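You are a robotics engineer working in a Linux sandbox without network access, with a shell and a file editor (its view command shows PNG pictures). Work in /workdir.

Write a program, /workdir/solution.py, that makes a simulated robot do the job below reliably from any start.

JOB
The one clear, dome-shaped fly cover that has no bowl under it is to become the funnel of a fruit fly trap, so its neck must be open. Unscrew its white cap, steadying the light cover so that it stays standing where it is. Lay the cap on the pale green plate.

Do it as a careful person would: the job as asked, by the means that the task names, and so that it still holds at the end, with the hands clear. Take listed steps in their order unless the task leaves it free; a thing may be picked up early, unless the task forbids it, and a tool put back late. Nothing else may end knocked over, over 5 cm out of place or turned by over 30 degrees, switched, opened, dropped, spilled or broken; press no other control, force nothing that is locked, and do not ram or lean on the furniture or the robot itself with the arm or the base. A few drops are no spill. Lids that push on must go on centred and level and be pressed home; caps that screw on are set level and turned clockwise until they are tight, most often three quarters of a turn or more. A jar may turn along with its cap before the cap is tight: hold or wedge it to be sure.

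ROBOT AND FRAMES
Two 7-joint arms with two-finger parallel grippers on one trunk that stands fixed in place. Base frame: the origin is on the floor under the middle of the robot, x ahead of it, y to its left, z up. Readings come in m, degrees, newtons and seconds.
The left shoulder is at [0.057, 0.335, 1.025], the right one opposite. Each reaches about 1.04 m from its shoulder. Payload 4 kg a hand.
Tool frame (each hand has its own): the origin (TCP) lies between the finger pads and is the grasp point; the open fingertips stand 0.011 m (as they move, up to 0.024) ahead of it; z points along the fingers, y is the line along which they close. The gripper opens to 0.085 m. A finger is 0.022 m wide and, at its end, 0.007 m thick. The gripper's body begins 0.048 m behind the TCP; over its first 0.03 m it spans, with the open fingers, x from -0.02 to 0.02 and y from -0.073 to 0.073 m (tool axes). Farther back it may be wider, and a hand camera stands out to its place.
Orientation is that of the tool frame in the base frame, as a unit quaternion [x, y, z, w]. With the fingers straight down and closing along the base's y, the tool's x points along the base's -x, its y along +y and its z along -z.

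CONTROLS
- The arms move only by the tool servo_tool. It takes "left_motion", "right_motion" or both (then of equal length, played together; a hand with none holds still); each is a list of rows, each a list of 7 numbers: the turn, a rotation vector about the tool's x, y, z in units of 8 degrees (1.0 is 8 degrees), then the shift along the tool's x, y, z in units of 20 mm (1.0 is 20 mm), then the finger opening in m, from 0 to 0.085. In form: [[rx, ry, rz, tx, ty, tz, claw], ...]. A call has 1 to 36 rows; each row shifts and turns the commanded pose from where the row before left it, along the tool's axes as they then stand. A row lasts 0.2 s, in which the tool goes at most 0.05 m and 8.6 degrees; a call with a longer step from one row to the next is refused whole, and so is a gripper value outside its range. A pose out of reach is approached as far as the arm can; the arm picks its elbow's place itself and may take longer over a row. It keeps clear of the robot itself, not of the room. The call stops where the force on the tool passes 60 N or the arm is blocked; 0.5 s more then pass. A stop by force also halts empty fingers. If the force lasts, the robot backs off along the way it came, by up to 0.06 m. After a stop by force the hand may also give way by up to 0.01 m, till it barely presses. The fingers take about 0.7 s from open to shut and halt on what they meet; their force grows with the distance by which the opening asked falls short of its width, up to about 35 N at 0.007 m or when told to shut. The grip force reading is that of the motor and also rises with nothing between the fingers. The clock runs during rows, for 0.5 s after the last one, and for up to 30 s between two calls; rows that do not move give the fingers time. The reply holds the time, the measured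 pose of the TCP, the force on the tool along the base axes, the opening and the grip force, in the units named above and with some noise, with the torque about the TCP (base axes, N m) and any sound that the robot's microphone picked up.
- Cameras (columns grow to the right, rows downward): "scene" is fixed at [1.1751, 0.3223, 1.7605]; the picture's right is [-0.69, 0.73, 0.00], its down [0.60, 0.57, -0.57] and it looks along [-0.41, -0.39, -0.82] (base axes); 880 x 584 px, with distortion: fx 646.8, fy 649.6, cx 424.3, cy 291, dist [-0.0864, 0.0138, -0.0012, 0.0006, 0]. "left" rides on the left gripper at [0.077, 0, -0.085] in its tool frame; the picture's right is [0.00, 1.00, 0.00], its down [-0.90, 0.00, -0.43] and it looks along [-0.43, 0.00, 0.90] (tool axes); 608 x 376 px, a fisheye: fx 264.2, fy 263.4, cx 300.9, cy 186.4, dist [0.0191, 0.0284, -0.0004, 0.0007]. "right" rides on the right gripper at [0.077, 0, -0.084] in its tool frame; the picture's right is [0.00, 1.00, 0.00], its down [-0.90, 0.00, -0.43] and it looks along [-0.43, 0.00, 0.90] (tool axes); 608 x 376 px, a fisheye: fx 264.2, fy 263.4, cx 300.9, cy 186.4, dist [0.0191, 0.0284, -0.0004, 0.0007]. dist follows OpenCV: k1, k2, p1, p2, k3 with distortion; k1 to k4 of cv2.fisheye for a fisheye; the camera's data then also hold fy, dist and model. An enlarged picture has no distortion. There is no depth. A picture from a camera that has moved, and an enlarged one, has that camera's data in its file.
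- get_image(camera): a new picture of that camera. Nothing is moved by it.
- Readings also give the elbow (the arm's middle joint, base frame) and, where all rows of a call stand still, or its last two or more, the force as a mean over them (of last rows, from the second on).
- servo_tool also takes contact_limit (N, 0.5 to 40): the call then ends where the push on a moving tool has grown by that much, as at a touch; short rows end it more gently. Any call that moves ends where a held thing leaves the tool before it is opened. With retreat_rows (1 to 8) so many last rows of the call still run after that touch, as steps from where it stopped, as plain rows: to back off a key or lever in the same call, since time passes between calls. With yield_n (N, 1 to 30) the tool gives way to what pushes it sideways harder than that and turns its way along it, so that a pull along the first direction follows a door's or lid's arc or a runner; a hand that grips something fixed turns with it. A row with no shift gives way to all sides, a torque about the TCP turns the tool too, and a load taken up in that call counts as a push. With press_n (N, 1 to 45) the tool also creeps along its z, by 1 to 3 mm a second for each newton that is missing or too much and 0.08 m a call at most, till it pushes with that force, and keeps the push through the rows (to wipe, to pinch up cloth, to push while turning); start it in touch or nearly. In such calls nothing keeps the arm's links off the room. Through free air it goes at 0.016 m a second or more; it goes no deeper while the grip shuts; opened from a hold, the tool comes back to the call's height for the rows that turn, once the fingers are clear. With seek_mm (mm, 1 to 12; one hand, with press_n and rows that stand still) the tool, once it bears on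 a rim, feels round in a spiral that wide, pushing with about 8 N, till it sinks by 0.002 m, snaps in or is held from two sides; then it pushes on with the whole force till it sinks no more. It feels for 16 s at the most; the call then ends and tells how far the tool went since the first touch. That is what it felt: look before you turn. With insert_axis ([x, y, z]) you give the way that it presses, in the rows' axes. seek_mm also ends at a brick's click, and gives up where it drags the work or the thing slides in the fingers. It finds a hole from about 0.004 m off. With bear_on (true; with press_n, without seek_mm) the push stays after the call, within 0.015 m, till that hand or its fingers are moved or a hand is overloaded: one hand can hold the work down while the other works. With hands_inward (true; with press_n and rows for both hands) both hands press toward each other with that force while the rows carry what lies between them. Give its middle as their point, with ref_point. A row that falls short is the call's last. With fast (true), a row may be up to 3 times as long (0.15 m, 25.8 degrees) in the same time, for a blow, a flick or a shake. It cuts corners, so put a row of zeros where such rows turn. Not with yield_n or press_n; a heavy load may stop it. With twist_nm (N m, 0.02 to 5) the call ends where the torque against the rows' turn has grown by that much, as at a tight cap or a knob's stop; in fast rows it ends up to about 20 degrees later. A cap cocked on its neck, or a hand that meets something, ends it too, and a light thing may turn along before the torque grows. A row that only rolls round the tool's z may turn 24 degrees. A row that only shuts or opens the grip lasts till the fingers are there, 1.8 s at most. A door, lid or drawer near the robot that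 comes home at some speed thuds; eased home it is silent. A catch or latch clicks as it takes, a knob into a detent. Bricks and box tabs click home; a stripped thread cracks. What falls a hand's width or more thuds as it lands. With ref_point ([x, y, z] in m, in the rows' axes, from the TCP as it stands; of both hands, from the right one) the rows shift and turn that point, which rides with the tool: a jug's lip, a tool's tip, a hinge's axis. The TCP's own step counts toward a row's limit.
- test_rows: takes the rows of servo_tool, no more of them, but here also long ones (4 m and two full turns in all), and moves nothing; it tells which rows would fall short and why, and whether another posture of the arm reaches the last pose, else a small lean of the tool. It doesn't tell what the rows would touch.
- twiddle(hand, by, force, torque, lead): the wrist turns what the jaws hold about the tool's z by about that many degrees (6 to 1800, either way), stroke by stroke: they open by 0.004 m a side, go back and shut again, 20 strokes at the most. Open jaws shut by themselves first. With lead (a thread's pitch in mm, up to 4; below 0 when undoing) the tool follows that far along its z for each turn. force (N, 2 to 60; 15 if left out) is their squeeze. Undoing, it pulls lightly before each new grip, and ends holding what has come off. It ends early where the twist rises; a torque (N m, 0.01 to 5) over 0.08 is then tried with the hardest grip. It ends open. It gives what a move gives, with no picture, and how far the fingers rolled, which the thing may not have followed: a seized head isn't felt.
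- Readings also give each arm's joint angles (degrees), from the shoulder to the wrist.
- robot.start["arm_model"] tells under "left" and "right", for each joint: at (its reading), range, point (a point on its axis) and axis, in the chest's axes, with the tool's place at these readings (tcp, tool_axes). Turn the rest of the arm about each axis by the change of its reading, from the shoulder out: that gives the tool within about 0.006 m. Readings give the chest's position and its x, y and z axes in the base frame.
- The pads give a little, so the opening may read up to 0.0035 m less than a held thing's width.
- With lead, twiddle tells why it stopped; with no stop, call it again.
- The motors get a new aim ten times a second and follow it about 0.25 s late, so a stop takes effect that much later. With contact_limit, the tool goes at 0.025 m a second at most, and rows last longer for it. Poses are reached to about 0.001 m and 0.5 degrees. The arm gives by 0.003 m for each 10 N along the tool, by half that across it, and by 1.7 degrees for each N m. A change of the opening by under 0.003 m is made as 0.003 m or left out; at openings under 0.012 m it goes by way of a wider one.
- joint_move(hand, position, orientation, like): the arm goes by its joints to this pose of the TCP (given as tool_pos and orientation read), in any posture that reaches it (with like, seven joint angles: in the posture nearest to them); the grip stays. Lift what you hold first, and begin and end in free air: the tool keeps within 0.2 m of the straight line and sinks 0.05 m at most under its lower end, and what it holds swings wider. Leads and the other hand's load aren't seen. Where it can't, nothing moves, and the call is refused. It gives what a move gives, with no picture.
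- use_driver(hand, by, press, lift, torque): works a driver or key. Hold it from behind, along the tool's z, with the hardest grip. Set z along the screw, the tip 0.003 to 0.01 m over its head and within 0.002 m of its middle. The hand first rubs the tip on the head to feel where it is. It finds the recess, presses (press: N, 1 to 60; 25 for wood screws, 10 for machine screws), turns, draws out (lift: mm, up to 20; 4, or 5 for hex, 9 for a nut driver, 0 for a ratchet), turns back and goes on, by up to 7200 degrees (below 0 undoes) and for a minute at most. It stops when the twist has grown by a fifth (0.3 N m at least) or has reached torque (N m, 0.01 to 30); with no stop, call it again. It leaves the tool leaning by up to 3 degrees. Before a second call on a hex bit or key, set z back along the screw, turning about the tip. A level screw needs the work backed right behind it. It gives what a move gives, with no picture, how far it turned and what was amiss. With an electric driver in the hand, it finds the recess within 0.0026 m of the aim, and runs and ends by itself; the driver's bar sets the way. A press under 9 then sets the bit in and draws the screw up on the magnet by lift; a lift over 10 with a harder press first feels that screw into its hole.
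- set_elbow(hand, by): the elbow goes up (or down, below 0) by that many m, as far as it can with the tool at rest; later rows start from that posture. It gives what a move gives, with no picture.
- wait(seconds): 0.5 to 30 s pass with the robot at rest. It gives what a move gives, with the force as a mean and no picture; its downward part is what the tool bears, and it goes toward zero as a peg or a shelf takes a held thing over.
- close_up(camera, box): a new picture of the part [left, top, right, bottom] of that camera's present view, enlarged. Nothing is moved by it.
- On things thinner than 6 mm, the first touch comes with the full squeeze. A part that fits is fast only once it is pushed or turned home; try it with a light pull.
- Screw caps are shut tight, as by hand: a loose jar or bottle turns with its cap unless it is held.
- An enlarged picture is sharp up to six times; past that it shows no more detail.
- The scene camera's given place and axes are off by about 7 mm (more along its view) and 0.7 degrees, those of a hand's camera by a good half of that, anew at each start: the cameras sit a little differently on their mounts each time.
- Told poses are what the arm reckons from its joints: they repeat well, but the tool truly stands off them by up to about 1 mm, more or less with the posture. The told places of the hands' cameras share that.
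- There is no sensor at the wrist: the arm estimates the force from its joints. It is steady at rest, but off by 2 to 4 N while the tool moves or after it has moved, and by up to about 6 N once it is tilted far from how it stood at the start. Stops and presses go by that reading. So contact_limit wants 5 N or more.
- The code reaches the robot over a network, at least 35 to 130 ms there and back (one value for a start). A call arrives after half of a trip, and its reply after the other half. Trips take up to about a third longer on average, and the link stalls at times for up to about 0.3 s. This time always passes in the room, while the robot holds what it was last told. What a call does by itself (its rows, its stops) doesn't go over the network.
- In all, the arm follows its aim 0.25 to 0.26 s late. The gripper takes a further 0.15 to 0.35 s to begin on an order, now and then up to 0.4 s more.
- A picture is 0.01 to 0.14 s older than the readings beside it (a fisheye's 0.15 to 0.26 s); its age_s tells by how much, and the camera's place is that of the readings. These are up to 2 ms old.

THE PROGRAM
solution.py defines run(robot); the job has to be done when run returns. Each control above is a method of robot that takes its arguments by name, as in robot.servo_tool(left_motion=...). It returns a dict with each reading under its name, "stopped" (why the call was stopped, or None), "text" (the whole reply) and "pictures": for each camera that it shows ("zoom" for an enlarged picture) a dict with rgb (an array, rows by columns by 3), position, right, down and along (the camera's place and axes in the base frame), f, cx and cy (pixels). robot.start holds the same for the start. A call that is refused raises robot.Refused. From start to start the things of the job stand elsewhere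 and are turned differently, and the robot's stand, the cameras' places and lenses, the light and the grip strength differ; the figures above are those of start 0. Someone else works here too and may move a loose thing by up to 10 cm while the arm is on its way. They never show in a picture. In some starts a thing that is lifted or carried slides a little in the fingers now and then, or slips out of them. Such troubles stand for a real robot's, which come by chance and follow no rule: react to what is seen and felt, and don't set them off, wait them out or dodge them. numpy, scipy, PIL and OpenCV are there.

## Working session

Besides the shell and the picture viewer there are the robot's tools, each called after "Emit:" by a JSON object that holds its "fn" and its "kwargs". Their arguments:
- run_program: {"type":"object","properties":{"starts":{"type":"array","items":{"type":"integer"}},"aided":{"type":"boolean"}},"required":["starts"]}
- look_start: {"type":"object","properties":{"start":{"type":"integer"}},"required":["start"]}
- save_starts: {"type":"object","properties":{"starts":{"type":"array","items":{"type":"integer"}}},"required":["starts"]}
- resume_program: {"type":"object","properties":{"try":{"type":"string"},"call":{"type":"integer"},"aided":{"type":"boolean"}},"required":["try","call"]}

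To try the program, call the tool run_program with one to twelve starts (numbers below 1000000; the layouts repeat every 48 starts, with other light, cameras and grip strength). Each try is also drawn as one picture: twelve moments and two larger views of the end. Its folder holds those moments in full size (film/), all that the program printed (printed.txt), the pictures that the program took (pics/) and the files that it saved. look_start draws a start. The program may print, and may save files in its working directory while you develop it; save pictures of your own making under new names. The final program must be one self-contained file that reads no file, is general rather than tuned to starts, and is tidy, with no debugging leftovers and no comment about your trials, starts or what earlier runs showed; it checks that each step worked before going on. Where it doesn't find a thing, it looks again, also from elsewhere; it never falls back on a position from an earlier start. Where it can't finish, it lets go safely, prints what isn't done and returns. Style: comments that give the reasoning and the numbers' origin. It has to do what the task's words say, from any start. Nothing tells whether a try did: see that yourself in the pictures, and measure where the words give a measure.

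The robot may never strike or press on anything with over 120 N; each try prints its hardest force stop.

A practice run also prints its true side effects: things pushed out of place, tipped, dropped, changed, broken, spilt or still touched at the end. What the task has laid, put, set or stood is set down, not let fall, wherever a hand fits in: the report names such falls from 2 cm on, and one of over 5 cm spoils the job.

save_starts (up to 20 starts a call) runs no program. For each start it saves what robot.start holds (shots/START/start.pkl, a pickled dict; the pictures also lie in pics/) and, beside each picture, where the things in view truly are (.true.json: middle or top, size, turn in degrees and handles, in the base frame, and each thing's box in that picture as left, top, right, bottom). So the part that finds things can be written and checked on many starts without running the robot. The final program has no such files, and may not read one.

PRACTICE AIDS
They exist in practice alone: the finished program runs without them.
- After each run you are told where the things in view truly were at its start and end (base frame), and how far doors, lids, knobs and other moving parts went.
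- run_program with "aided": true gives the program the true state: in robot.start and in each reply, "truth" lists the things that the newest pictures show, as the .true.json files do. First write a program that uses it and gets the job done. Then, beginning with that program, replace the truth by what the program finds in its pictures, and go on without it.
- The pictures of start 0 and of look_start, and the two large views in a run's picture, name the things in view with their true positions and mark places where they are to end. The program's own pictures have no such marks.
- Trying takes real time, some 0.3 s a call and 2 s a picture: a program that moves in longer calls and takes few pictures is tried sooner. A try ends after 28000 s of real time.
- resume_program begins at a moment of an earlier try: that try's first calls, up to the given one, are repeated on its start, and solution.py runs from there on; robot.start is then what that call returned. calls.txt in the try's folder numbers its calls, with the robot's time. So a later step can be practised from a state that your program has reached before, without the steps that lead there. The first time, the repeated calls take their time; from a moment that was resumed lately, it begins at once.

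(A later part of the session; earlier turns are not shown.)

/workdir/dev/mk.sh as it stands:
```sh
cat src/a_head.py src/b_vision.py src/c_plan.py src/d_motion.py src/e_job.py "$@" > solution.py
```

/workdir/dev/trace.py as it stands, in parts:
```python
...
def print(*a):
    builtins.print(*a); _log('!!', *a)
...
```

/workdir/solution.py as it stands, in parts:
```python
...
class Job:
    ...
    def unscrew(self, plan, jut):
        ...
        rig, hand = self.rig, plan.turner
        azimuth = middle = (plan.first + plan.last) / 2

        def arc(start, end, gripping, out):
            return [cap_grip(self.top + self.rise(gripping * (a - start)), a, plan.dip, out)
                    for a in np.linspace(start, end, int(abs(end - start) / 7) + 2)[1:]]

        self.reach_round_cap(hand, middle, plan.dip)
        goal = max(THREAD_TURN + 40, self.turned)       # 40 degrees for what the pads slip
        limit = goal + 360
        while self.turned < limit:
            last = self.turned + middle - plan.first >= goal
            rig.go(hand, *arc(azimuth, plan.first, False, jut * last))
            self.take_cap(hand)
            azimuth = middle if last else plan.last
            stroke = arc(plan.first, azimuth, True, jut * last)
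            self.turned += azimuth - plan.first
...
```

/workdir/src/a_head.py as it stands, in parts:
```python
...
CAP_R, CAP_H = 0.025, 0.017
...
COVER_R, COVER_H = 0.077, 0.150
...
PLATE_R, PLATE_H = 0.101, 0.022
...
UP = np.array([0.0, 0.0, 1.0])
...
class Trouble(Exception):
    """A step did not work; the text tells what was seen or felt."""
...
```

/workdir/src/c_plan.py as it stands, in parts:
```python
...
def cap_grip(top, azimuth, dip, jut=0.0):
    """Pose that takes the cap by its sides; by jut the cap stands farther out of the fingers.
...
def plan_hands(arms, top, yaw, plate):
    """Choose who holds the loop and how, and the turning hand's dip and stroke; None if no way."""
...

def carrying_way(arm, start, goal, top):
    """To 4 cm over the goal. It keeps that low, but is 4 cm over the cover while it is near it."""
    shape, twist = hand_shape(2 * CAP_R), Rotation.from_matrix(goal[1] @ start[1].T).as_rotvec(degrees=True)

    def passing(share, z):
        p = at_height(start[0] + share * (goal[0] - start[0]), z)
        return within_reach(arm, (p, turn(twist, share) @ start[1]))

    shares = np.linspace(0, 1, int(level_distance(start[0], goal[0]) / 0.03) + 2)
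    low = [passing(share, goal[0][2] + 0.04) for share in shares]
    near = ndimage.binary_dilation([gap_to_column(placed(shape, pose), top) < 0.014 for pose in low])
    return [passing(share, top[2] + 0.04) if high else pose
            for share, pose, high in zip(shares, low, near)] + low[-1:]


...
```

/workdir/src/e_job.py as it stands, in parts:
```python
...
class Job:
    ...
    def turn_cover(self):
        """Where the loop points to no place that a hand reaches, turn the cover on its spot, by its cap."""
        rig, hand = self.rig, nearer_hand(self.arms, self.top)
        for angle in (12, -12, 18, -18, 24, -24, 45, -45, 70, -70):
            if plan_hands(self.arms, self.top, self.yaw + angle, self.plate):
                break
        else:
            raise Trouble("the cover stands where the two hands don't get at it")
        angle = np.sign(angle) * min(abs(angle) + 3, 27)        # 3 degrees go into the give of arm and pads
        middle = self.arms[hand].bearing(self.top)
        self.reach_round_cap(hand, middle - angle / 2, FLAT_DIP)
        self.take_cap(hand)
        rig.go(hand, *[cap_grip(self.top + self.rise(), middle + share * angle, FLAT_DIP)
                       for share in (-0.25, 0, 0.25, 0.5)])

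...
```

View /workdir/runs/018_start1051/film.png

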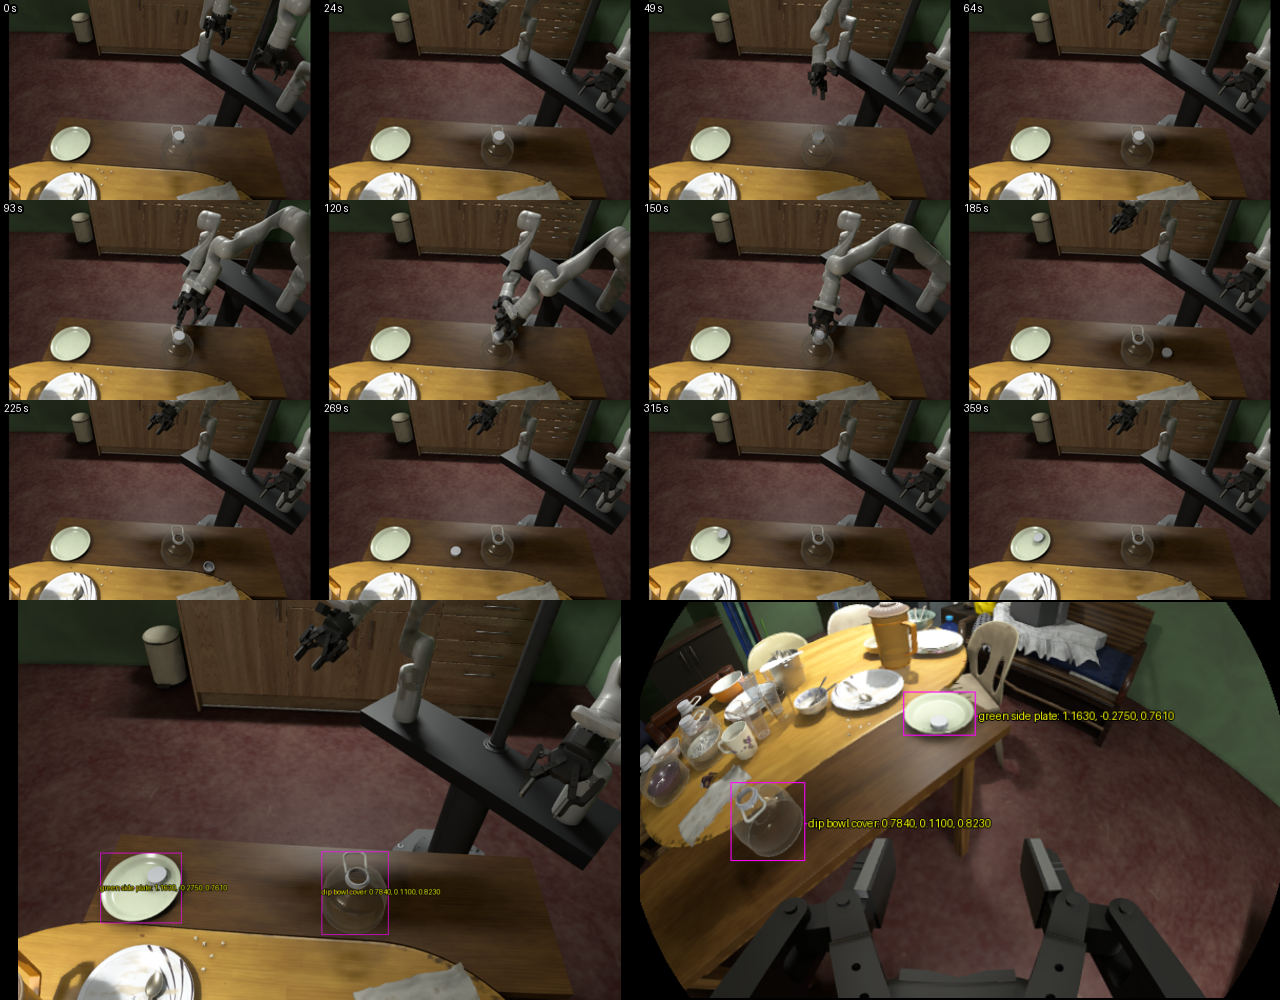

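```bash
cd /workdir && cut -c1-200 runs/018_start1050/trace.txt | awk '/lift_off/{f=1} f' | grep -v agreed | head -50; grep -B2 -A12 "left the tool" runs/018_start1051/calls.txt | cut -c1-300 | head -40; cat runs/018_start1051/printed.txt
```

```text
## lift_off True top [0.7336 0.1005 0.9002] yaw 232.0 plate [ 1.1489 -0.3515  0.7502] turned 338 
mv t161 l p[0.627 0.21  0.815] e[ 0.4  0.5 -0.3] 0.3 F[-0.8 -0.6 -0.4] w0.0491 q[ 11  39   0 110  10   1  -9] gap75 oF [-2.1  1.7  0.9] oz 0.8779   
mv t162 l p[0.626 0.21  0.789] e[-0.4  0.7 -0.5] 0.3 F[-1.1 -0.7 -0.1] w0.0491 q[ 12  42   0 111   9  -3  -9] gap79 oF [-2.1  1.8  0.8] oz 0.8779   
mv t164 l p[0.626 0.21  0.777] e[ 0.   0.5 -0.3] 0.3 F[-1.7 -0.8 -0.2] w0.0491 q[ 12  44   1 111   9  -4  -9] gap83 oF [-2.1  1.8  0.8] oz 0.8779   
gr t165 l p[0.626 0.21  0.777] e[-0.1  0.5 -0.4] 0.3 F[-1.5 -0.9 -0.1] w0.0624 q[ 12  44   1 111   9  -4  -9] gap80 oF [-2.2  1.7  0.9] oz 0.8779   
gr t166 l p[0.626 0.21  0.777] e[-0.1  0.5 -0.4] 0.3 F[-1.8 -0.8 -0.1] w0.0624 q[ 12  44   1 111   9  -4  -9] gap80 oF [-2.1  1.7  0.8] oz 0.8779   
mv t169 l p[0.602 0.214 1.03 ] e[-0.   0.2 -0. ] 0.3 F[-1.1  2.8  1.6] w0.0624 q[ 5 16 -9 99  5 36 -4] gap159 oF [-1.7  1.9  0.6] oz 0.8779   
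jm t172 l p[0.55 0.33 1.15] e[0. 0. 0.] 0.0 F[-1.5  0.2 -0.9] w0.0624 q[  2  -8   2 124  -4   5   4] gap320 
gr t173 r p[0.672 0.042 0.878] e[-0.7  0.7 -0. ] 0.1 F[-1.7  2.1  0.7] w0.0189 q[ 35  61   7 112   1 -76  86] gap320 oF [-1.2  0.4 -0.8] oz 1.1500   
mv t176 r p[0.63  0.015 1.03 ] e[-0.6 -0.  -0.4] 0.2 F[-2.3  0.6 -0.7] w0.0189 q[ 36  36   9 123   4 -63  86] gap246 oF [-1.3  0.5 -0.4] oz 1.1499   
jm t181 r p[ 0.55 -0.33  1.15] e[0. 0. 0.] 0.0 F[-2.7  1.  -0.7] w0.0189 q[ -2  -8  -1 124  -6   4   6] gap522 
## find_cover sc 1.54 top [0.7351 0.0977 0.9002] yaw 232.0 plate [ 1.1489 -0.3515  0.7502] turned 338 
## find_plate  top [0.7351 0.0977 0.9002] yaw 232.0 plate [ 1.1488 -0.3513  0.7502] turned 338 
## see_plate sc 1.94 top [0.7351 0.0977 0.9002] yaw 232.0 plate [ 1.146  -0.3523  0.7502] turned 338 
## cap_on_plate  top [0.7351 0.0977 0.9002] yaw 232.0 plate [ 1.146  -0.3523  0.7502] turned 338 
jm t192 l p[0.66 0.45 1.25] e[0. 0. 0.] 0.0 F[-1.5  0.4 -1. ] w0.0624 q[-20   7   0  85 -26  37  33] gap656 
jm t195 r p[0.586 0.18  1.03 ] e[0. 0. 0.] 0.0 F[-1.  -0.8  1.4] w0.0189 q[ 55  34   7 101 -36 -22  24] gap255 
mv t203 r p[0.585 0.179 0.852] e[-0.5 -1.   0.5] 0.5 F[-0.3  0.9  3.5] w0.0757 q[ 49  54  -2 104 -22 -46  10] gap368 oF [-1.6  0.7 -0.7] oz 1.2500   
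mv t209 r p[0.622 0.202 0.77 ] e[-0.   0.2 -0.2] 0.2 F[-0.9  0.4  2.5] w0.0757 q[ 40  67  -5  94  -1 -46   6] gap415 oF [-1.5  0.6 -0.8] oz 1.2500   
gr t210 r p[0.622 0.202 0.77 ] e[-0.1  0.2 -0.2] 0.2 F[-1.   0.3  2.6] w0.0491 q[ 40  67  -5  94  -1 -46   6] gap415 oF [-1.5  0.5 -0.6] oz 1.2500   
mv t215 r p[ 0.894 -0.134  0.831] e[0. 0. 0.] 0.0 F[-2.6  1.5  1.3] w0.0356 q[ 10  66  -2  78   7 -34  -1] gap605 oF [-1.9  0.7  0.1] oz 1.2501 stopped in row 23 (right hand): the held thing left the 
!! Trouble: the cap has slipped out of the fingers.
jm t218 l p[0.55 0.33 1.15] e[0. 0. 0.] 0.0 F[-0.8  0.6 -0.5] w0.0624 q[ -1  -8  -1 124  -1   4   1] gap475 
gr t219 r p[ 0.894 -0.134  0.832] e[0.1 0.  0.2] 0.2 F[-2.4  1.2 -0.3] w0.0624 q[ 10  66  -2  78   7 -34  -1] gap476 oF [-0.3  0.5 -0.3] oz 1.1502   
mv t222 r p[ 0.848 -0.148  1.03 ] e[-0.4 -0.6 -0.7] 0.0 F[-3.   1.8 -0.4] w0.0624 q[  8  42  -5  88   8 -19  -2] gap435 oF [-0.3  0.8 -0.5] oz 1.1503   
jm t225 r p[ 0.55 -0.33  1.15] e[0. 0. 0.] 0.0 F[-0.8  0.9 -0.7] w0.0624 q[  4  -8   4 124   3   4  -2] gap518 
## find_cover sc 1.61 top [0.7351 0.0983 0.9002] yaw 232.0 plate [ 1.146  -0.3523  0.7502] turned 338 
## find_plate  top [0.7351 0.0983 0.9002] yaw 232.0 plate [ 1.1485 -0.3512  0.7502] turned 338 
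## see_plate sc 1.94 top [0.7351 0.0983 0.9002] yaw 232.0 plate [ 1.1461 -0.3519  0.7502] turned 338 
## cap_on_plate  top [0.7351 0.0983 0.9002] yaw 232.0 plate [ 1.1461 -0.3519  0.7502] turned 338 
jm t237 r p[ 0.813 -0.1    1.03 ] e[0. 0. 0.] 0.0 F[-2.7  1.7  0.1] w0.0624 q[ 17  38   0  91   2 -15  -2] gap383 
mv t245 r p[ 0.813 -0.099  0.851] e[-0.2  0.2  0.3] 0.2 F[-2.6  0.2  1.2] w0.0757 q[ 17  57   1  94   1 -38  -1] gap424 oF [-0.8  0.7  0.1] oz 1.1502   
mv t250 r p[ 0.852 -0.09   0.771] e[-0.3 -1.1  0.5] 0.4 F[-2.7  0.7  2.7] w0.0757 q[ 17  69   1  82   0 -37  -1] gap451 oF [-0.6  0.8  0.1] oz 1.1502   
gr t252 r p[ 0.852 -0.09   0.77 ] e[-0.5 -1.1 -0.2] 0.4 F[-3.   1.   2.3] w0.0491 q[ 17  69   1  82   0 -37  -1] gap451 oF [-0.7  0.7  0.1] oz 1.1502   
mv t255 r p[ 1.071 -0.352  0.831] e[-0.8 -1.1 -0.2] 0.4 F[-2.4  1.9 -1.5] w0.0491 q[-1 89  0 20  5  0 -5] gap634 oF [-0.5  0.6  0.2] oz 1.1502   
## see_plate sc 1.59 top [0.7351 0.0983 0.9002] yaw 232.0 plate [ 1.1412 -0.352   0.7502] turned 338 
mv t259 r p[ 1.071 -0.351  0.801] e[-0.7 -0.2 -0.6] 0.6 F[-1.6  0.8 -0.3] w0.0491 q[-1 93  0 14  5  1 -5] gap643 oF [-0.3  0.6  0. ] oz 1.1502   
mv t260 r p[ 1.072 -0.351  0.789] e[ 0.4 -0.  -0.6] 0.5 F[-2.9  1.2 -0.3] w0.0491 q[-1 96 -1 10  5  3 -4] gap647 oF [-0.3  0.6 -0.1] oz 1.1502   
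gr t262 r p[ 1.072 -0.351  0.789] e[ 0.2 -0.  -0.3] 0.5 F[-3.   1.3 -0.4] w0.0624 q[-1 96 -1 10  5  3 -4] gap647 oF [-0.2  0.8  0.1] oz 1.1502   
gr t262 r p[ 1.072 -0.351  0.789] e[ 0.2 -0.  -0.4] 0.3 F[-3.1  1.3 -0.3] w0.0624 q[-1 96 -1 10  5  3 -4] gap647 oF [-0.4  0.7  0. ] oz 1.1502   
mv t266 r p[ 1.024 -0.35   1.03 ] e[-1.1  0.1  0.3] 0.3 F[-1.9  1.  -1.6] w0.0624 q[-1 62  0 45  5  3 -5] gap579 oF [-0.6  0.7  0. ] oz 1.1502   
jm t270 r p[ 0.55 -0.33  1.15] e[0. 0. 0.] 0.0 F[-1.9  0.8 -0.4] w0.0624 q[  0  -8   0 124  -2   4   2] gap517 
## find_cover sc 1.61 top [0.7352 0.0982 0.9002] yaw 232.0 plate [ 1.1412 -0.352   0.7502] turned 338 
## find_plate  top [0.7352 0.0982 0.9002] yaw 232.0 plate [ 1.1483 -0.3517  0.7502] turned 338 
## see_plate sc 1.83 top [0.7352 0.0982 0.9002] yaw 232.0 plate [ 1.1463 -0.3528  0.7502] turned 338 
## cap_on_plate [ 1.0953 -0.3498  0.7712] top [0.7352 0.0982 0.9002] yaw 232.0 plate [ 1.1463 -0.3528  0.7502] turned 338 
!! Done: the cover stands with its neck open, and its cap lies on the plate.
Trouble: the cap has slipped out of the fingers.
Trouble: the cap has slipped out of the fingers.
Done: the cover stands with its neck open, and its cap lies on the plate.
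```

```bash
cd /workdir && cat dev/mont.py; for s in 1009 1054 1045 1051 1022 1050; do grep cap_on_plate runs/018_start$s/trace.txt | tail -3 | cut -c1-160; ls runs/018_start$s/pics | grep png | tail -1; done
```

```text
import sys,cv2,numpy as np
out,cols,w=sys.argv[1],int(sys.argv[2]),int(sys.argv[3])
ims=[]
for f in sys.argv[4:]:
    im=cv2.imread(f); h=int(w*.64); s=min(w/im.shape[1],h/im.shape[0]); im=cv2.resize(im,None,fx=s,fy=s,interpolation=cv2.INTER_AREA if s<1 else cv2.INTER_CUBIC)
    im=(255*(im/255.)**.8).astype(np.uint8)
    c=np.zeros((h,w,3),np.uint8); c[:im.shape[0],:im.shape[1]]=im[:h,:w]
    cv2.putText(c,'/'.join([f.split('/')[1][-12:],f.split('/')[-1][:-4]]),(4,14),0,.45,(0,255,255),1); ims.append(c)
while len(ims)%cols: ims.append(ims[0]*0)
cv2.imwrite(out,np.vstack([np.hstack(ims[i:i+cols]) for i in range(0,len(ims),cols)]))
## cap_on_plate [ 1.103  -0.3112  0.7704] top [ 0.965  -0.117   0.8994] yaw 35.0 plate [ 1.1748 -0.3097  0.7494] turned 338 
## cap_on_plate [ 1.1022 -0.3083  0.7704] top [ 0.965  -0.117   0.8994] yaw 35.0 plate [ 1.1756 -0.3067  0.7494] turned 338 
## cap_on_plate [ 1.1292 -0.3074  0.7704] top [ 0.965  -0.1167  0.8994] yaw 35.0 plate [ 1.1748 -0.3094  0.7494] turned 338 
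155_zoom.png
## cap_on_plate [ 1.1026 -0.2669  0.7706] top [0.7685 0.1202 0.8996] yaw 320.0 plate [ 1.1745 -0.2638  0.7496] turned 338 
## cap_on_plate [ 1.1017 -0.2658  0.7706] top [0.7685 0.1202 0.8996] yaw 320.0 plate [ 1.1752 -0.2626  0.7496] turned 338 
## cap_on_plate [ 1.1277 -0.2673  0.7706] top [0.7683 0.1201 0.8996] yaw 320.0 plate [ 1.1742 -0.2638  0.7496] turned 338 
180_zoom.png
## cap_on_plate [ 1.0906 -0.2229  0.7709] top [0.8786 0.0936 0.8999] yaw 18.0 plate [ 1.1594 -0.2167  0.7499] turned 338 
## cap_on_plate [ 1.0932 -0.2223  0.7709] top [0.8786 0.0936 0.8999] yaw 18.0 plate [ 1.1651 -0.2161  0.7499] turned 338 
## cap_on_plate [ 1.1145 -0.2224  0.7709] top [0.8786 0.0938 0.8999] yaw 18.0 plate [ 1.1594 -0.2164  0.7499] turned 338 
205_zoom.png
## cap_on_plate [ 1.092  -0.2769  0.7709] top [0.7882 0.1104 0.8999] yaw 234.0 plate [ 1.1639 -0.2722  0.7499] turned 338 
## cap_on_plate [ 1.0891 -0.2784  0.7709] top [0.7882 0.1104 0.8999] yaw 234.0 plate [ 1.1626 -0.2737  0.7499] turned 338 
## cap_on_plate [ 1.1191 -0.275   0.7709] top [0.7881 0.1103 0.8999] yaw 234.0 plate [ 1.1643 -0.2725  0.7499] turned 338 
221_zoom.png
## cap_on_plate [ 1.0901 -0.337   0.7692] top [ 0.968  -0.117   0.8982] yaw 37.0 plate [ 1.1573 -0.3355  0.7482] turned 338 
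## cap_on_plate [ 1.0891 -0.339   0.7692] top [ 0.968  -0.117   0.8982] yaw 37.0 plate [ 1.1578 -0.3375  0.7482] turned 338 
## cap_on_plate [ 1.1097 -0.3367  0.7692] top [ 0.9683 -0.1169  0.8982] yaw 37.0 plate [ 1.1572 -0.3355  0.7482] turned 338 
205_zoom.png
## cap_on_plate  top [0.7351 0.0977 0.9002] yaw 232.0 plate [ 1.146  -0.3523  0.7502] turned 338 
## cap_on_plate  top [0.7351 0.0983 0.9002] yaw 232.0 plate [ 1.1461 -0.3519  0.7502] turned 338 
## cap_on_plate [ 1.0953 -0.3498  0.7712] top [0.7352 0.0982 0.9002] yaw 232.0 plate [ 1.1463 -0.3528  0.7502] turned 338 
179_zoom.png
```

```bash
cd /workdir && python dev/mont.py /tmp/m.png 3 480 runs/018_start1009/pics/155_zoom.png runs/018_start1054/pics/180_zoom.png runs/018_start1045/pics/205_zoom.png runs/018_start1051/pics/221_zoom.png runs/018_start1022/pics/205_zoom.png runs/018_start1050/pics/179_zoom.png runs/018_start1009/film/11*.png runs/018_start1045/film/11*.png runs/018_start1022/film/11*.png; cut -c1-200 runs/018_start1022/trace.txt | grep -v "agreed\|^gr" | head -64 | tail -50
```

```text
   plan None
   plan None
   plan None
   plan {'merit': 148, 'holder': 'left', 'turner': 'right', 'spot': (0.057, 0.025), 'azimuth': -41, 'dip': 24, 'first': 1, 'last': 53}
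jm t83 r p[ 0.906 -0.12   1.028] e[0. 0. 0.] 0.0 F[ 0.8 -1.2 -2.1] w0.0851 q[ 34  51  30  69 -11   0 -15] gap339 
mv t85 r p[ 0.906 -0.12   0.982] e[-0.1 -0.2  0.1] 0.3 F[ 0.3 -0.5 -1.8] w0.0623 q[ 33  55  29  72 -11  -6 -15] gap346 oF [0.1 3.3 0. ] oz 1.1502   
## cap_on_cover [ 0.961  -0.1182  0.8982] top [ 0.9603 -0.117   0.8982] yaw 16.0 plate [ 1.1597 -0.3331  0.7482] turned 0 
mv t91 r p[ 0.953 -0.118  0.902] e[0.6 0.5 0.3] 0.2 F[ 0.1  0.3 -1.5] w0.0623 q[ 30  67  30  60 -14  -6 -17] gap373 oF [ 0.3  3.3 -0.2] oz 1.1502   
mv t94 r p[ 0.953 -0.121  0.902] e[-0.5  0.7  0.4] 0.2 F[ 2.6 -0.4 -2.4] w0.0497 q[ -2  68 -25  58  33  -7  -6] gap479 oF [ 0.9  3.3 -0.6] oz 1.1502   
mv t97 r p[ 0.912 -0.14   1.028] e[-0.1  0.3  0.1] 0.1 F[ 2.2  0.2 -4.1] w0.0616 q[ -7  53 -30  67  32   0  -6] gap464 oF [ 1.   3.  -0.9] oz 1.1502   
jm t100 r p[ 0.55  -0.329  1.15 ] e[0. 0. 0.] 0.0 F[ 2.1  0.5 -1.7] w0.0616 q[  2  -8   2 124   1   4  -2] gap515 
## find_cover sc 1.25 top [ 0.9616 -0.1186  0.8982] yaw 16.0 plate [ 1.1597 -0.3331  0.7482] turned 0 
jm t113 l p[ 0.838 -0.01   0.993] e[0. 0. 0.] 0.0 F[1.9 1.5 0.8] w0.0851 q[ 20  50   9  68  95 -27 -28] gap309 
mv t118 l p[ 0.838 -0.01   0.993] e[ 0.1 -0.1 -0.1] 0.4 F[0.1 1.5 1.1] w0.0851 q[  22   50   12   68   92  -28 -147] gap351 oF [ 2.   1.  -1.5] oz 1.1500   
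mv t121 l p[ 0.795 -0.016  1.063] e[-0.   1.1  0.6] 0.2 F[ 0.3 -2.  -1.3] w0.0851 q[  30   58   41   18  137  -78 -166] gap280 oF [ 1.5  0.7 -1.4] oz 1.1500   
jm t132 l p[0.55 0.33 1.15] e[0. 0. 0.] 0.0 F[ 1.1  0.8 -2.7] w0.0851 q[  6  -8   6 124   6   4  -5] gap516 
jm t138 r p[ 0.816 -0.196  0.993] e[0. 0. 0.] 0.0 F[ 2.2 -0.7 -1.8] w0.0616 q[  0  41   0  88  78 -24  -2] gap457 
mv t143 r p[ 0.817 -0.196  0.993] e[ 0.7  0.  -0.2] 0.5 F[ 1.1  0.3 -2. ] w0.0616 q[ -12   43  -22   87   83  -12 -117] gap502 oF [-0.6  1.9 -1.9] oz 1.1502   
mv t147 r p[ 0.852 -0.154  1.063] e[-0.   0.1 -0.1] 0.4 F[ 2.1 -0.4 -1.4] w0.0616 q[  17   57   34   20  144  -76 -168] gap443 oF [-0.7  1.7 -2.2] oz 1.1502   
jm t157 r p[ 0.549 -0.33   1.15 ] e[0. 0. 0.] 0.0 F[-0.6  0.2 -1.2] w0.0616 q[  0  -8   0 124   0   4   0] gap516 
   calib [ 0.9608 -0.1195  0.8982  0.0022  0.0021  0.0024  0.0012 -0.192   0.3455 -0.3568 -0.0011 -0.     -0.0001 -0.4601  0.0065  0.0012] [0.6 0.4 0.4 0.2 1.  0.1 0.7 0.7] [-0.2 -0.9 -0.3  0.1  0.   
## measure_cover  top [ 0.9608 -0.1195  0.8982] yaw 37.0 plate [ 1.1597 -0.3331  0.7482] turned 0 
## find_plate  top [ 0.9608 -0.1195  0.8982] yaw 37.0 plate [ 1.1594 -0.3343  0.7482] turned 0 
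   plan {'merit': 158, 'holder': 'left', 'turner': 'right', 'spot': (0.057, 0.025), 'azimuth': -42, 'dip': 24, 'first': 1, 'last': 53}
jm t165 l p[ 0.942 -0.022  1.028] e[0. 0. 0.] 0.0 F[0.4 1.4 0.3] w0.0851 q[ 15  69   6  50  44 -43  56] gap371 
mv t167 l p[ 0.943 -0.022  0.991] e[0.3 0.2 0.2] 0.5 F[ 1.1  2.1 -1.1] w0.0189 q[ 14  73   6  49  43 -45  57] gap385 oF [-0.7 -0.1 -1.5] oz 1.1503   
## cap_on_cover [ 0.9606 -0.1188  0.8982] top [ 0.9608 -0.1195  0.8982] yaw 37.0 plate [ 1.1594 -0.3343  0.7482] turned 0 
mv t174 l p[ 0.943 -0.022  0.871] e[-0.   0.7  0.2] 0.5 F[ 2.4  0.8 -1.3] w0.0189 q[ 14  86   6  42  38 -49  63] gap442 oF [-0.5 -0.2 -1.9] oz 1.1503   
## cap_on_cover [ 0.9606 -0.1187  0.8982] top [ 0.9608 -0.1195  0.8982] yaw 37.0 plate [ 1.1594 -0.3343  0.7482] turned 0 
mv t178 l p[ 0.98  -0.054  0.873] e[-0.6  0.8  0.6] 0.5 F[ 1.4 -1.  -1.1] w0.0189 q[ 15  96  10  15  46 -36  47] gap439 oF [-0.5 -0.2 -1.8] oz 1.1504   
jm t184 r p[ 0.912 -0.144  1.028] e[0. 0. 0.] 0.0 F[ 0.3 -0.6 -1.5] w0.0616 q[  7  50   3  67  84 -21 -76] gap114 
mv t187 r p[ 0.913 -0.144  0.982] e[ 0.3 -0.1  0.3] 0.5 F[ 2.2 -1.  -1.3] w0.0616 q[  6  53   2  68  74 -22 -65] gap87 oF [ 1.2  0.9 -0.1] oz 0.8723   
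## cap_on_cover [ 0.9612 -0.1203  0.8982] top [ 0.9608 -0.1195  0.8982] yaw 37.0 plate [ 1.1594 -0.3343  0.7482] turned 0 
mv t192 r p[ 0.954 -0.123  0.902] e[-0.1  0.7  0.2] 0.3 F[ 0.6 -0.7 -0.9] w0.0616 q[  7  66   1  57  69 -21 -60] gap27 oF [1.1 1.  0.3] oz 0.8723   
mv t194 r p[ 0.953 -0.12   0.901] e[ 0.  -0.  -0.4] 0.4 F[ 0.7 -0.4 -2.1] w0.0616 q[ 34  69  38  59  19  -4 -57] gap20 oF [1.3 0.6 0.1] oz 0.8723   
mv t198 r p[ 0.956 -0.126  0.902] e[-0.5  0.8 -0.2] 0.3 F[ 4.1  0.  -1.4] w0.0497 q[  0  82  14  17 100 -57 -95] gap37 oF [-0.1  0.7  2.7] oz 0.8725   
## cap_on_cover [ 0.9628 -0.1206  0.8982] top [ 0.9612 -0.1203  0.8982] yaw 37.0 plate [ 1.1594 -0.3343  0.7482] turned 52 
mv t203 r p[ 0.954 -0.121  0.902] e[-0.3 -0.3 -0.4] 0.5 F[ 0.6 -0.8 -2.2] w0.0616 q[ 34  69  39  59  17  -5 -56] gap20 oF [1.  0.7 1.2] oz 0.8723   
mv t207 r p[ 0.957 -0.127  0.903] e[-0.4  0.5 -0.1] 0.4 F[ 2.5  2.8 -1.6] w0.0497 q[  0  82  13  18 100 -56 -95] gap37 oF [-0.7 -0.3  2. ] oz 0.8728   
## cap_on_cover [ 0.9634 -0.1208  0.8982] top [ 0.9628 -0.1206  0.8982] yaw 37.0 plate [ 1.1594 -0.3343  0.7482] turned 104 
mv t212 r p[ 0.956 -0.122  0.903] e[ 0.6 -0.9  0.4] 0.3 F[ 0.2 -0.3 -1.7] w0.0616 q[ 33  69  38  59  17  -4 -55] gap20 oF [-0.4  1.   1.5] oz 0.8721   
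mv t216 r p[ 0.958 -0.126  0.904] e[-0.7  1.2  0.1] 0.2 F[ 2.3  2.6 -2.1] w0.0497 q[ -1  83  12  15 102 -57 -97] gap37 oF [ 0.3 -0.5  1.8] oz 0.8724   
## cap_on_cover [ 0.9631 -0.1205  0.8982] top [ 0.9634 -0.1208  0.8982] yaw 37.0 plate [ 1.1594 -0.3343  0.7482] turned 156 
mv t222 r p[ 0.954 -0.121  0.903] e[-0.5 -0.5 -0.5] 0.2 F[ 0.7 -0.2 -2.6] w0.0626 q[ 33  69  38  59  17  -4 -55] gap20 oF [1.1 1.5 1.2] oz 0.8722   
mv t226 r p[ 0.957 -0.126  0.904] e[-0.8  0.5  0. ] 0.4 F[ 2.2  1.9 -1.2] w0.0497 q[  0  82  12  17 101 -56 -95] gap38 oF [2.2 1.8 1.1] oz 0.8726   
## cap_on_cover [ 0.9631 -0.1206  0.8982] top [ 0.9631 -0.1205  0.8982] yaw 37.0 plate [ 1.1594 -0.3343  0.7482] turned 208 
mv t231 r p[ 0.955 -0.121  0.904] e[-0.3 -0.   0.1] 0.3 F[ 0.5 -0.3 -1.9] w0.0626 q[ 33  69  38  59  15  -4 -53] gap20 oF [1.7 3.8 0.3] oz 0.8722   
mv t235 r p[ 0.958 -0.127  0.905] e[-0.3  0.6 -0. ] 0.2 F[ 0.7  2.6 -0.7] w0.0497 q[ -1  83  11  15 103 -56 -96] gap38 oF [2.  0.3 0.6] oz 0.8726   
## cap_on_cover [ 0.9628 -0.1205  0.8982] top [ 0.9631 -0.1206  0.8982] yaw 37.0 plate [ 1.1594 -0.3343  0.7482] turned 260 
mv t240 r p[ 0.954 -0.121  0.905] e[-0.2 -0.2 -0. ] 0.2 F[ 0.8 -0.1 -2.2] w0.0623 q[ 34  69  38  59  17  -4 -55] gap21 oF [2.7 1.2 0.5] oz 0.8723   
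```

View /tmp/m.png

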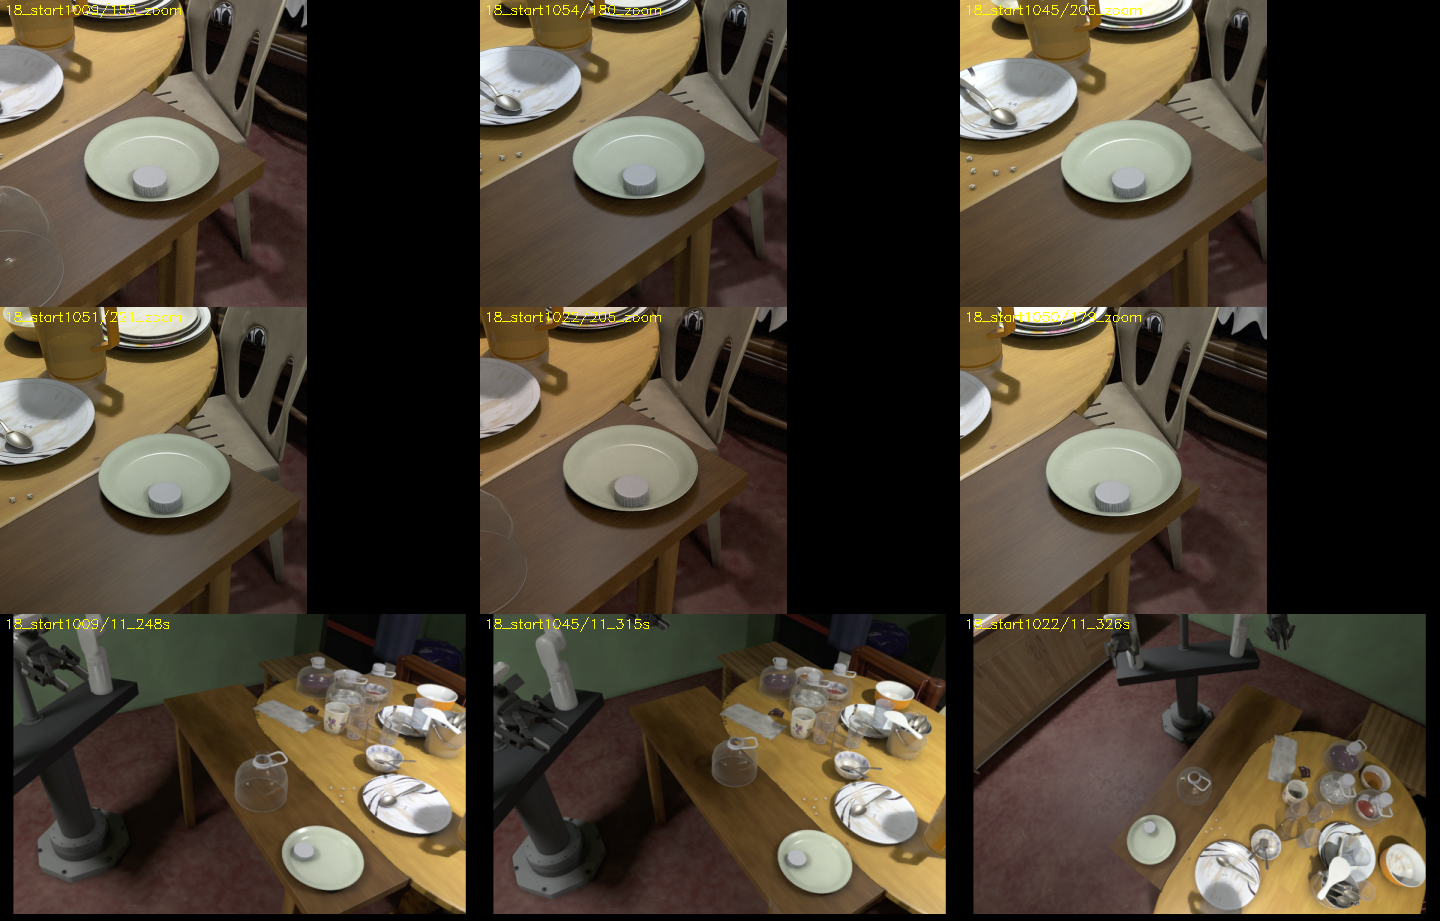

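```bash
cd /workdir && grep -h "left the tool" runs/018_start1051/trace.txt runs/018_start1050/trace.txt | cut -c150-700; cat dev/dry.py; cat dev/logm.py | head -30
```

```text
in row 7 (right hand): the held thing left the tool; the commanded pose is now the measured one ['heard: thud'] SHORT
ed in row 19 (right hand): the held thing left the tool; the commanded pose is now the measured one ['heard: thud'] SHORT
ed in row 23 (right hand): the held thing left the tool; the commanded pose is now the measured one  SHORT
# dry run against an ideal robot: least clearances per step
import pickle,json,sys,inspect,io,contextlib,time
exec(''.join(open(f'src/{f}.py').read() for f in ('a_head','b_vision','c_plan','d_motion','e_job')))
def truth(i):
    return {x['name']:x for x in json.load(open(f'shots/{i}/pics/000_scene.true.json'))['things']}
def balls(rig,h): return placed(hand_shape({0:.007,CAP_SHUT:.05}.get(rig.opening[h],rig.opening[h])),rig.told[h])
def where():
    return [f'{f.function}' for f in inspect.stack(0)[2:16] if f.function not in('swing','go','move','feel','come_to','stand_by','picture','cap_on_cover')][0]
def bad(tag,k,v): W['bad'][(tag,k)]=min(v,W['bad'].get((tag,k),1))
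def picture(s,cam,point=None,radius=0):
    if cam=='scene': return dict(camera=cam,position=np.array([1,0,2.]))
    p,R=s.rig.told[cam]; lens=reposed(s.mount[cam],p+R@s.mount[cam]['position'],R)
    if point is not None:
        if not in_view(lens,circle(point,.025)).all(): bad(where(),'view',-1)
        if radius<.2:
            ray=np.c_[np.linspace(lens['position'],point,60)[10:],np.linspace(0,.025,60)[10:]]
            g=gap(ray,balls(s.rig,HANDS[cam=='left']))
            if g<-.003: bad(where(),'hid',g)
    return dict(camera=cam,position=lens['position'])
Eyes.picture=picture; Eyes.calibrate=lambda s,x:W['top']
F=lambda pic,p,**k:[SimpleNamespace(score=1.5,place=p,pic=pic,**k)]
def covers_in(pic,top,span,shut): return F(pic,W['top'],shut=shut,white=(0,0),loop=1.*(np.arange(360)==round(W['yaw'])%360)) if shut==('cap' not in W) else []
is_empty=lambda c:True
is_wood=lambda pic,p:np.ones(3)
plates_in=lambda pic,c,s:F(pic,W['plate'],brightness=5)
caps_in=lambda pic,c,s,b=0:F(pic,W['cap']) if level_distance(W['cap'],c)<s else []
rings=lambda pic,c,*a:F(pic,at_height(W['top'],c[2]))
def note(rig,h,poses,tag):
    ob=balls(rig,HANDS[h=='left']); sh=hand_shape({0:.007,CAP_SHUT:.05}.get(rig.opening[h],rig.opening[h])); J=tag[-1]=='J'
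    for p in poses:
        bl=placed(sh,p); lo=bl[bl[:,2]<W['top'][2]-.02] if rig.opening[h]==CAP_SHUT else bl
        for k,v,lim in (('hand',gap(bl,ob),.02 if J else .005),('dome',gap_to_dome(lo,W['top']) if len(lo) else 1,.03 if J else .002),('slack',1 if J else rig.arms[h].slack(p),.0004),('table',gap_to_plate(bl,W['plate']),-.001)):
            if v<lim: bad(tag,k,v)
def move(s,h,*poses,**kw):
    tag=where()
    for b in poses:
        a=s.told[h]; rv=Rotation.from_matrix(b[1]@a[1].T).as_rotvec(degrees=True)
        note(s,h,[(a[0]+t*(b[0]-a[0]),turn(rv,t)@a[1]) for t in np.linspace(0,1,int(np.linalg.norm(b[0]-a[0])/.02)+2)],tag); s.told[h]=b
    W['q'].pop(h,0)
    if tag=='nudge' and s.opening[h]==0 and len(poses)>2: W['cap']=W['plate']+[0.02,0,.021]
    return True
_swing=Rig.swing
def swing(s,h,p,*a):
    W['rig']=s
    if h not in W['q']: W['q'][h]=s.arms[h].posture(s.told[h])
    s.now[h+'_joint angles']=list(W['q'][h]); _swing(s,h,p,*a)
def joint_move(hand,position,orientation,like):
    s=W['rig']; h=hand; arm=s.arms[h]; p=np.array(position),Rotation.from_quat(orientation).as_matrix(); q0=W['q'][h]
    f=least_squares(lambda q:np.r_[arm.forward(q)[0]-p[0],.2*Rotation.from_matrix(arm.forward(q)[1]@p[1].T).as_rotvec(),1e-5*(q-like)],np.clip(like,arm.range[:,0]+.1,arm.range[:,1]-.1),bounds=arm.range.T,x_scale=50); q1=f.x
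    way=[arm.forward(q) for q in np.linspace(q0,q1,14)]; tag=where()+'J'
    if np.linalg.norm(way[-1][0]-p[0])>.003: bad(tag,'ik',-1)
    P=np.array([w[0] for w in way]); sink=P[:,2].min()-min(P[0,2],P[-1,2]); dev=cdist(P,np.linspace(P[0],P[-1],50)).min(1).max()
    if sink<-.04 or dev>.16: W['log'].append('R'); raise KeyError
    note(s,h,way,tag); s.told[h]=p; W['q'][h]=q1
    return {'stopped':None,h+'_joint angles':list(q1)}
def grip(s,h,w):
    p,R=s.told[h]
    if w==CAP_OPEN and where()=='set_down': W['cap']=p+R@W['held']; W['log'].append('put %.0f'%(level_distance(W['cap'],W['plate'])*1e3))
    if w==CAP_SHUT: W['held']=((W['cap'] if 'cap' in W else W['top']+[0,0,.003])-p)@R; W['R']=R
    s.opening[h]=w; s.now[h+'_width']={0:.007,CAP_SHUT:.05}.get(w,w)
Rig.move,Rig.swing,Rig.grip=move,swing,grip
_pose=Rig.pose
Rig.pose=lambda s,h:s.told[h] if hasattr(s,'told') else _pose(s,h)
_tc=Job.turn_cover
def tc(s):
    _tc(s); h=nearer_hand(s.arms,s.top); a=azimuth_of(s.rig.told[h][1][:,2])-azimuth_of(W['R'][:,2]); W['yaw']+=a-1*np.sign(a); W['log'].append('turn %.0f'%a)
Job.turn_cover=tc
rng=np.random.default_rng(int(sys.argv[3]) if len(sys.argv)>3 else 0)
for i in (range(int(sys.argv[1]),48,2) if sys.argv[1] in '01' else eval(sys.argv[1])):
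    s=pickle.load(open(f'shots/{i}/start.pkl','rb')); t=truth(i); t0=time.time()
    W=dict(top=np.r_[t['dip bowl cover']['centre'][:2],.9],yaw=t['dip bowl cover']['yaw'],plate=np.r_[t['green side plate']['centre'][:2],.75],bad={},log=[],q={h:np.array(s[h+'_joint angles']) for h in HANDS})
    if len(sys.argv)>2:
        while True:
            top=W['top']+rng.uniform(.05,.1)*heading(rng.uniform(0,360))
            if level_distance(top,W['plate'])>.19: break
        W['top']=top; W['log'].append(str(top[:2].round(2)))
    out=io.StringIO()
    with contextlib.redirect_stdout(out): run(SimpleNamespace(start=s,Refused=KeyError,joint_move=joint_move))
    o=out.getvalue().split('\n')
    print(i,'%.0fs'%(time.time()-t0),o[0][:60] if o[0][:4]!='Done' else '',o[-2][:4],*W['log'][:9],*['%s %s %.0f;'%(*k,v*1e3) for k,v in W['bad'].items()],flush=True)
import pickle,sys,cv2,numpy as np
L=pickle.load(open(sys.argv[1]+'/log.pkl','rb'))
ims=[]
for i,e in enumerate(L):
    im=cv2.imdecode(e['png'],1); sh=im.shape
    im=cv2.resize(im,(380,380),interpolation=cv2.INTER_AREA)
    cv2.putText(im,f"{i} {e['hand']} {e['kind']} {sh[:2]}",(4,14),0,.5,(0,255,255),1); ims.append(im)
while len(ims)%5: ims.append(ims[0]*0)
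cv2.imwrite('dev/v.jpg',np.vstack([np.hstack(ims[i:i+5]) for i in range(0,len(ims),5)]))
```

```bash
cd /workdir && python - <<'E'
import re
p='src/e_job.py'; s=open(p).read()
s=s.replace("""        for angle in (12, -12, 18, -18, 24, -24, 45, -45, 70, -70):
            if plan_hands(self.arms, self.top, self.yaw + angle, self.plate):
                break
        else:
            raise Trouble("the cover stands where the two hands don't get at it")
        angle = np.sign(angle) * min(abs(angle) + 3, 27)        # 3 degrees go into the give of arm and pads
""","""        for angle in sorted([*range(-24, 25, 3), -45, 45, -70, 70], key=abs):
            if angle and plan_hands(self.arms, self.top, self.yaw + angle, self.plate):
                break
        else:
            raise Trouble("the cover stands where the two hands don't get at it")
        angle = np.sign(angle) * min(abs(angle) + 2, 24)        # the loop's azimuth is seen to 2 degrees
""")
open(p,'w').write(s)
p='src/c_plan.py'; s=open(p).read()
s=s.replace('''def carrying_way(arm, start, goal, top):
    """To 4 cm over the goal. It keeps that low, but is 4 cm over the cover while it is near it."""
''','''def carrying_way(arm, start, goal, top):
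    """To over the goal. The cap keeps 2 cm over the plate's rim, but over the cover while it is near it."""
''')
s=s.replace('''    low = [passing(share, goal[0][2] + 0.04) for share in shares]
''','''    height = max(top[2] - COVER_H + PLATE_H + 0.02 + CAP_H, goal[0][2] + 0.016)
    low = [passing(share, height) for share in shares]
''')
open(p,'w').write(s)
E
python - <<'E'
exec(''.join(open(f'/workdir/src/{f}.py').read() for f in ('a_head',  'b_vision','c_plan')))
for dip in (24,32,40,50,60,80):
    print(dip, cap_grip(CAP_H*UP,0.,dip)[0].round(4))
E
```

```text
24 [-0.0082  0.      0.0205]
32 [-0.0079  0.      0.0223]
40 [-0.0073  0.      0.0238]
50 [-0.0064  0.      0.025 ]
60 [-0.0054  0.      0.0255]
80 [-0.0033  0.      0.0244]
```

```bash
cd /workdir && python - <<'E'
p='src/c_plan.py'; s=open(p).read()
s=s.replace('''    height = max(top[2] - COVER_H + PLATE_H + 0.02 + CAP_H, goal[0][2] + 0.016)
''','''    under_tcp = 0.023       # how far the cap's underside hangs below the TCP
    height = max(top[2] - COVER_H + PLATE_H + 0.02 + under_tcp, goal[0][2] + 0.016)
''')
open(p,'w').write(s)
E
(python dev/dry.py 0 > /tmp/d0.txt &  python dev/dry.py 1 > /tmp/d1.txt; wait); cat /tmp/d0.txt /tmp/d1.txt | sort -n | cut -c1-150
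```

```text
0 4s  Done R put 32
1 4s  Done put 86
2 4s  Done put 34
3 4s  Done put 616 put 46
4 4s  Done R put 59 R
5 4s  Done put 622 put 20
6 4s  Done put 517 put 20
7 4s  Done R put 20
8 4s  Done put 22
9 4s  Done put 30
10 4s  Done R put 20
11 4s  Done put 511 put 20
12 4s  Done put 32
13 4s  Done put 549 put 20
14 9s  Done R turn 20 put 74
15 5s  Done put 22
16 4s  Done put 459 put 28
17 3s  Done R put 445 R put 20
18 3s  Done put 20
19 4s  Done put 523 put 20
20 4s  Done R put 20
21 3s  Done put 20
22 4s  Done put 34
23 3s  Done R put 40 R
24 4s  Done put 708 put 63
25 4s  Done put 544 put 20
26 3s  Done put 42
27 4s  Done put 20
28 4s  Done put 20
29 5s  Done put 633 put 20
30 4s  Done R put 412 put 20
31 3s  Done R put 20 R
32 4s  Done R put 452 R put 20
33 4s  Done put 444 put 20
34 4s  Done put 498 put 20
35 4s  Done R put 504 R put 24
36 4s  Done R put 28
37 8s  Done turn 14 R put 80 R
38 4s  Done put 661 put 20
39 5s  Done put 618 put 38
40 4s  Done put 589 put 20
41 4s  Done R put 28 R
42 5s  Done put 759 put 63
43 5s  Done put 690 put 78
44 4s  Done R put 59 R
45 3s  Done put 20
46 5s  Done put 712 put 86
47 3s  Done put 461 put 20
```

```bash
cd /workdir && sh dev/mk.sh dev/trace.py && sed -i 's/goal = max(THREAD_TURN + 40, self.turned)/goal = max(100, self.turned)/' solution.py && grep -n "goal = max" solution.py
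```

```text
1065:        goal = max(100, self.turned)       # 40 degrees for what the pads slip
```

Emit:
{"fn": "run_program", "kwargs": {"starts": [1025,1031,1032], "aided": true}}

```text
start 1025: the program ran to its end; ended at 987 s after 566 calls; force stops 0; side effects: cover dip was pushed out of place; picture: runs/019_start1025/film.png
truly, at the start (base frame, m): dip bowl cover middle [0.96, -0.012, 0.823], turned -91.0 degrees; green side plate middle [1.053, -0.293, 0.761], turned 84.0 degrees
truly, at the end (base frame, m): dip bowl cover middle [0.835, 0.198, 0.827], turned -18.0 degrees; green side plate middle [1.053, -0.293, 0.761], turned 84.0 degrees
Trouble: the left hand fell short or was stopped.
Trouble: the left hand fell short or was stopped.
Trouble: the left hand fell short or was stopped.
Trouble: the cover is not where it was.
Trouble: the cover is not where it was.
Trouble: the cover is not where it was.
Trouble: the cover is not where it was.
Trouble: the cover is not where it was.
Trouble: the cover is not where it was.
Done: the cover stands with its neck open, and its cap lies on the plate.

start 1031: the program ran to its end; ended at 226 s after 129 calls; force stops 0; side effects: none; picture: runs/019_start1031/film.png
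truly, at the start (base frame, m): dip bowl cover middle [0.711, 0.148, 0.823], turned 7.0 degrees; green side plate middle [1.107, -0.211, 0.761], turned 20.0 degrees; dip bowl cover cap middle [0.711, 0.148, 0.892], turned 7.0 degrees
truly, at the end (base frame, m): dip bowl cover middle [0.713, 0.145, 0.823], turned 11.0 degrees; green side plate middle [1.107, -0.211, 0.761], turned 20.0 degrees
Done: the cover stands with its neck open, and its cap lies on the plate.

start 1032: the program ran to its end; ended at 249 s after 151 calls; force stops 0; side effects: none; picture: runs/019_start1032/film.png
truly, at the start (base frame, m): dip bowl cover middle [0.732, 0.075, 0.823], turned -73.0 degrees; green side plate middle [1.143, -0.302, 0.761], turned 72.0 degrees; dip bowl cover cap middle [0.732, 0.075, 0.892], turned -73.0 degrees
truly, at the end (base frame, m): dip bowl cover middle [0.729, 0.072, 0.823], turned -70.0 degrees; green side plate middle [1.143, -0.302, 0.761], turned 72.0 degrees
Done: the cover stands with its neck open, and its cap lies on the plate.
```

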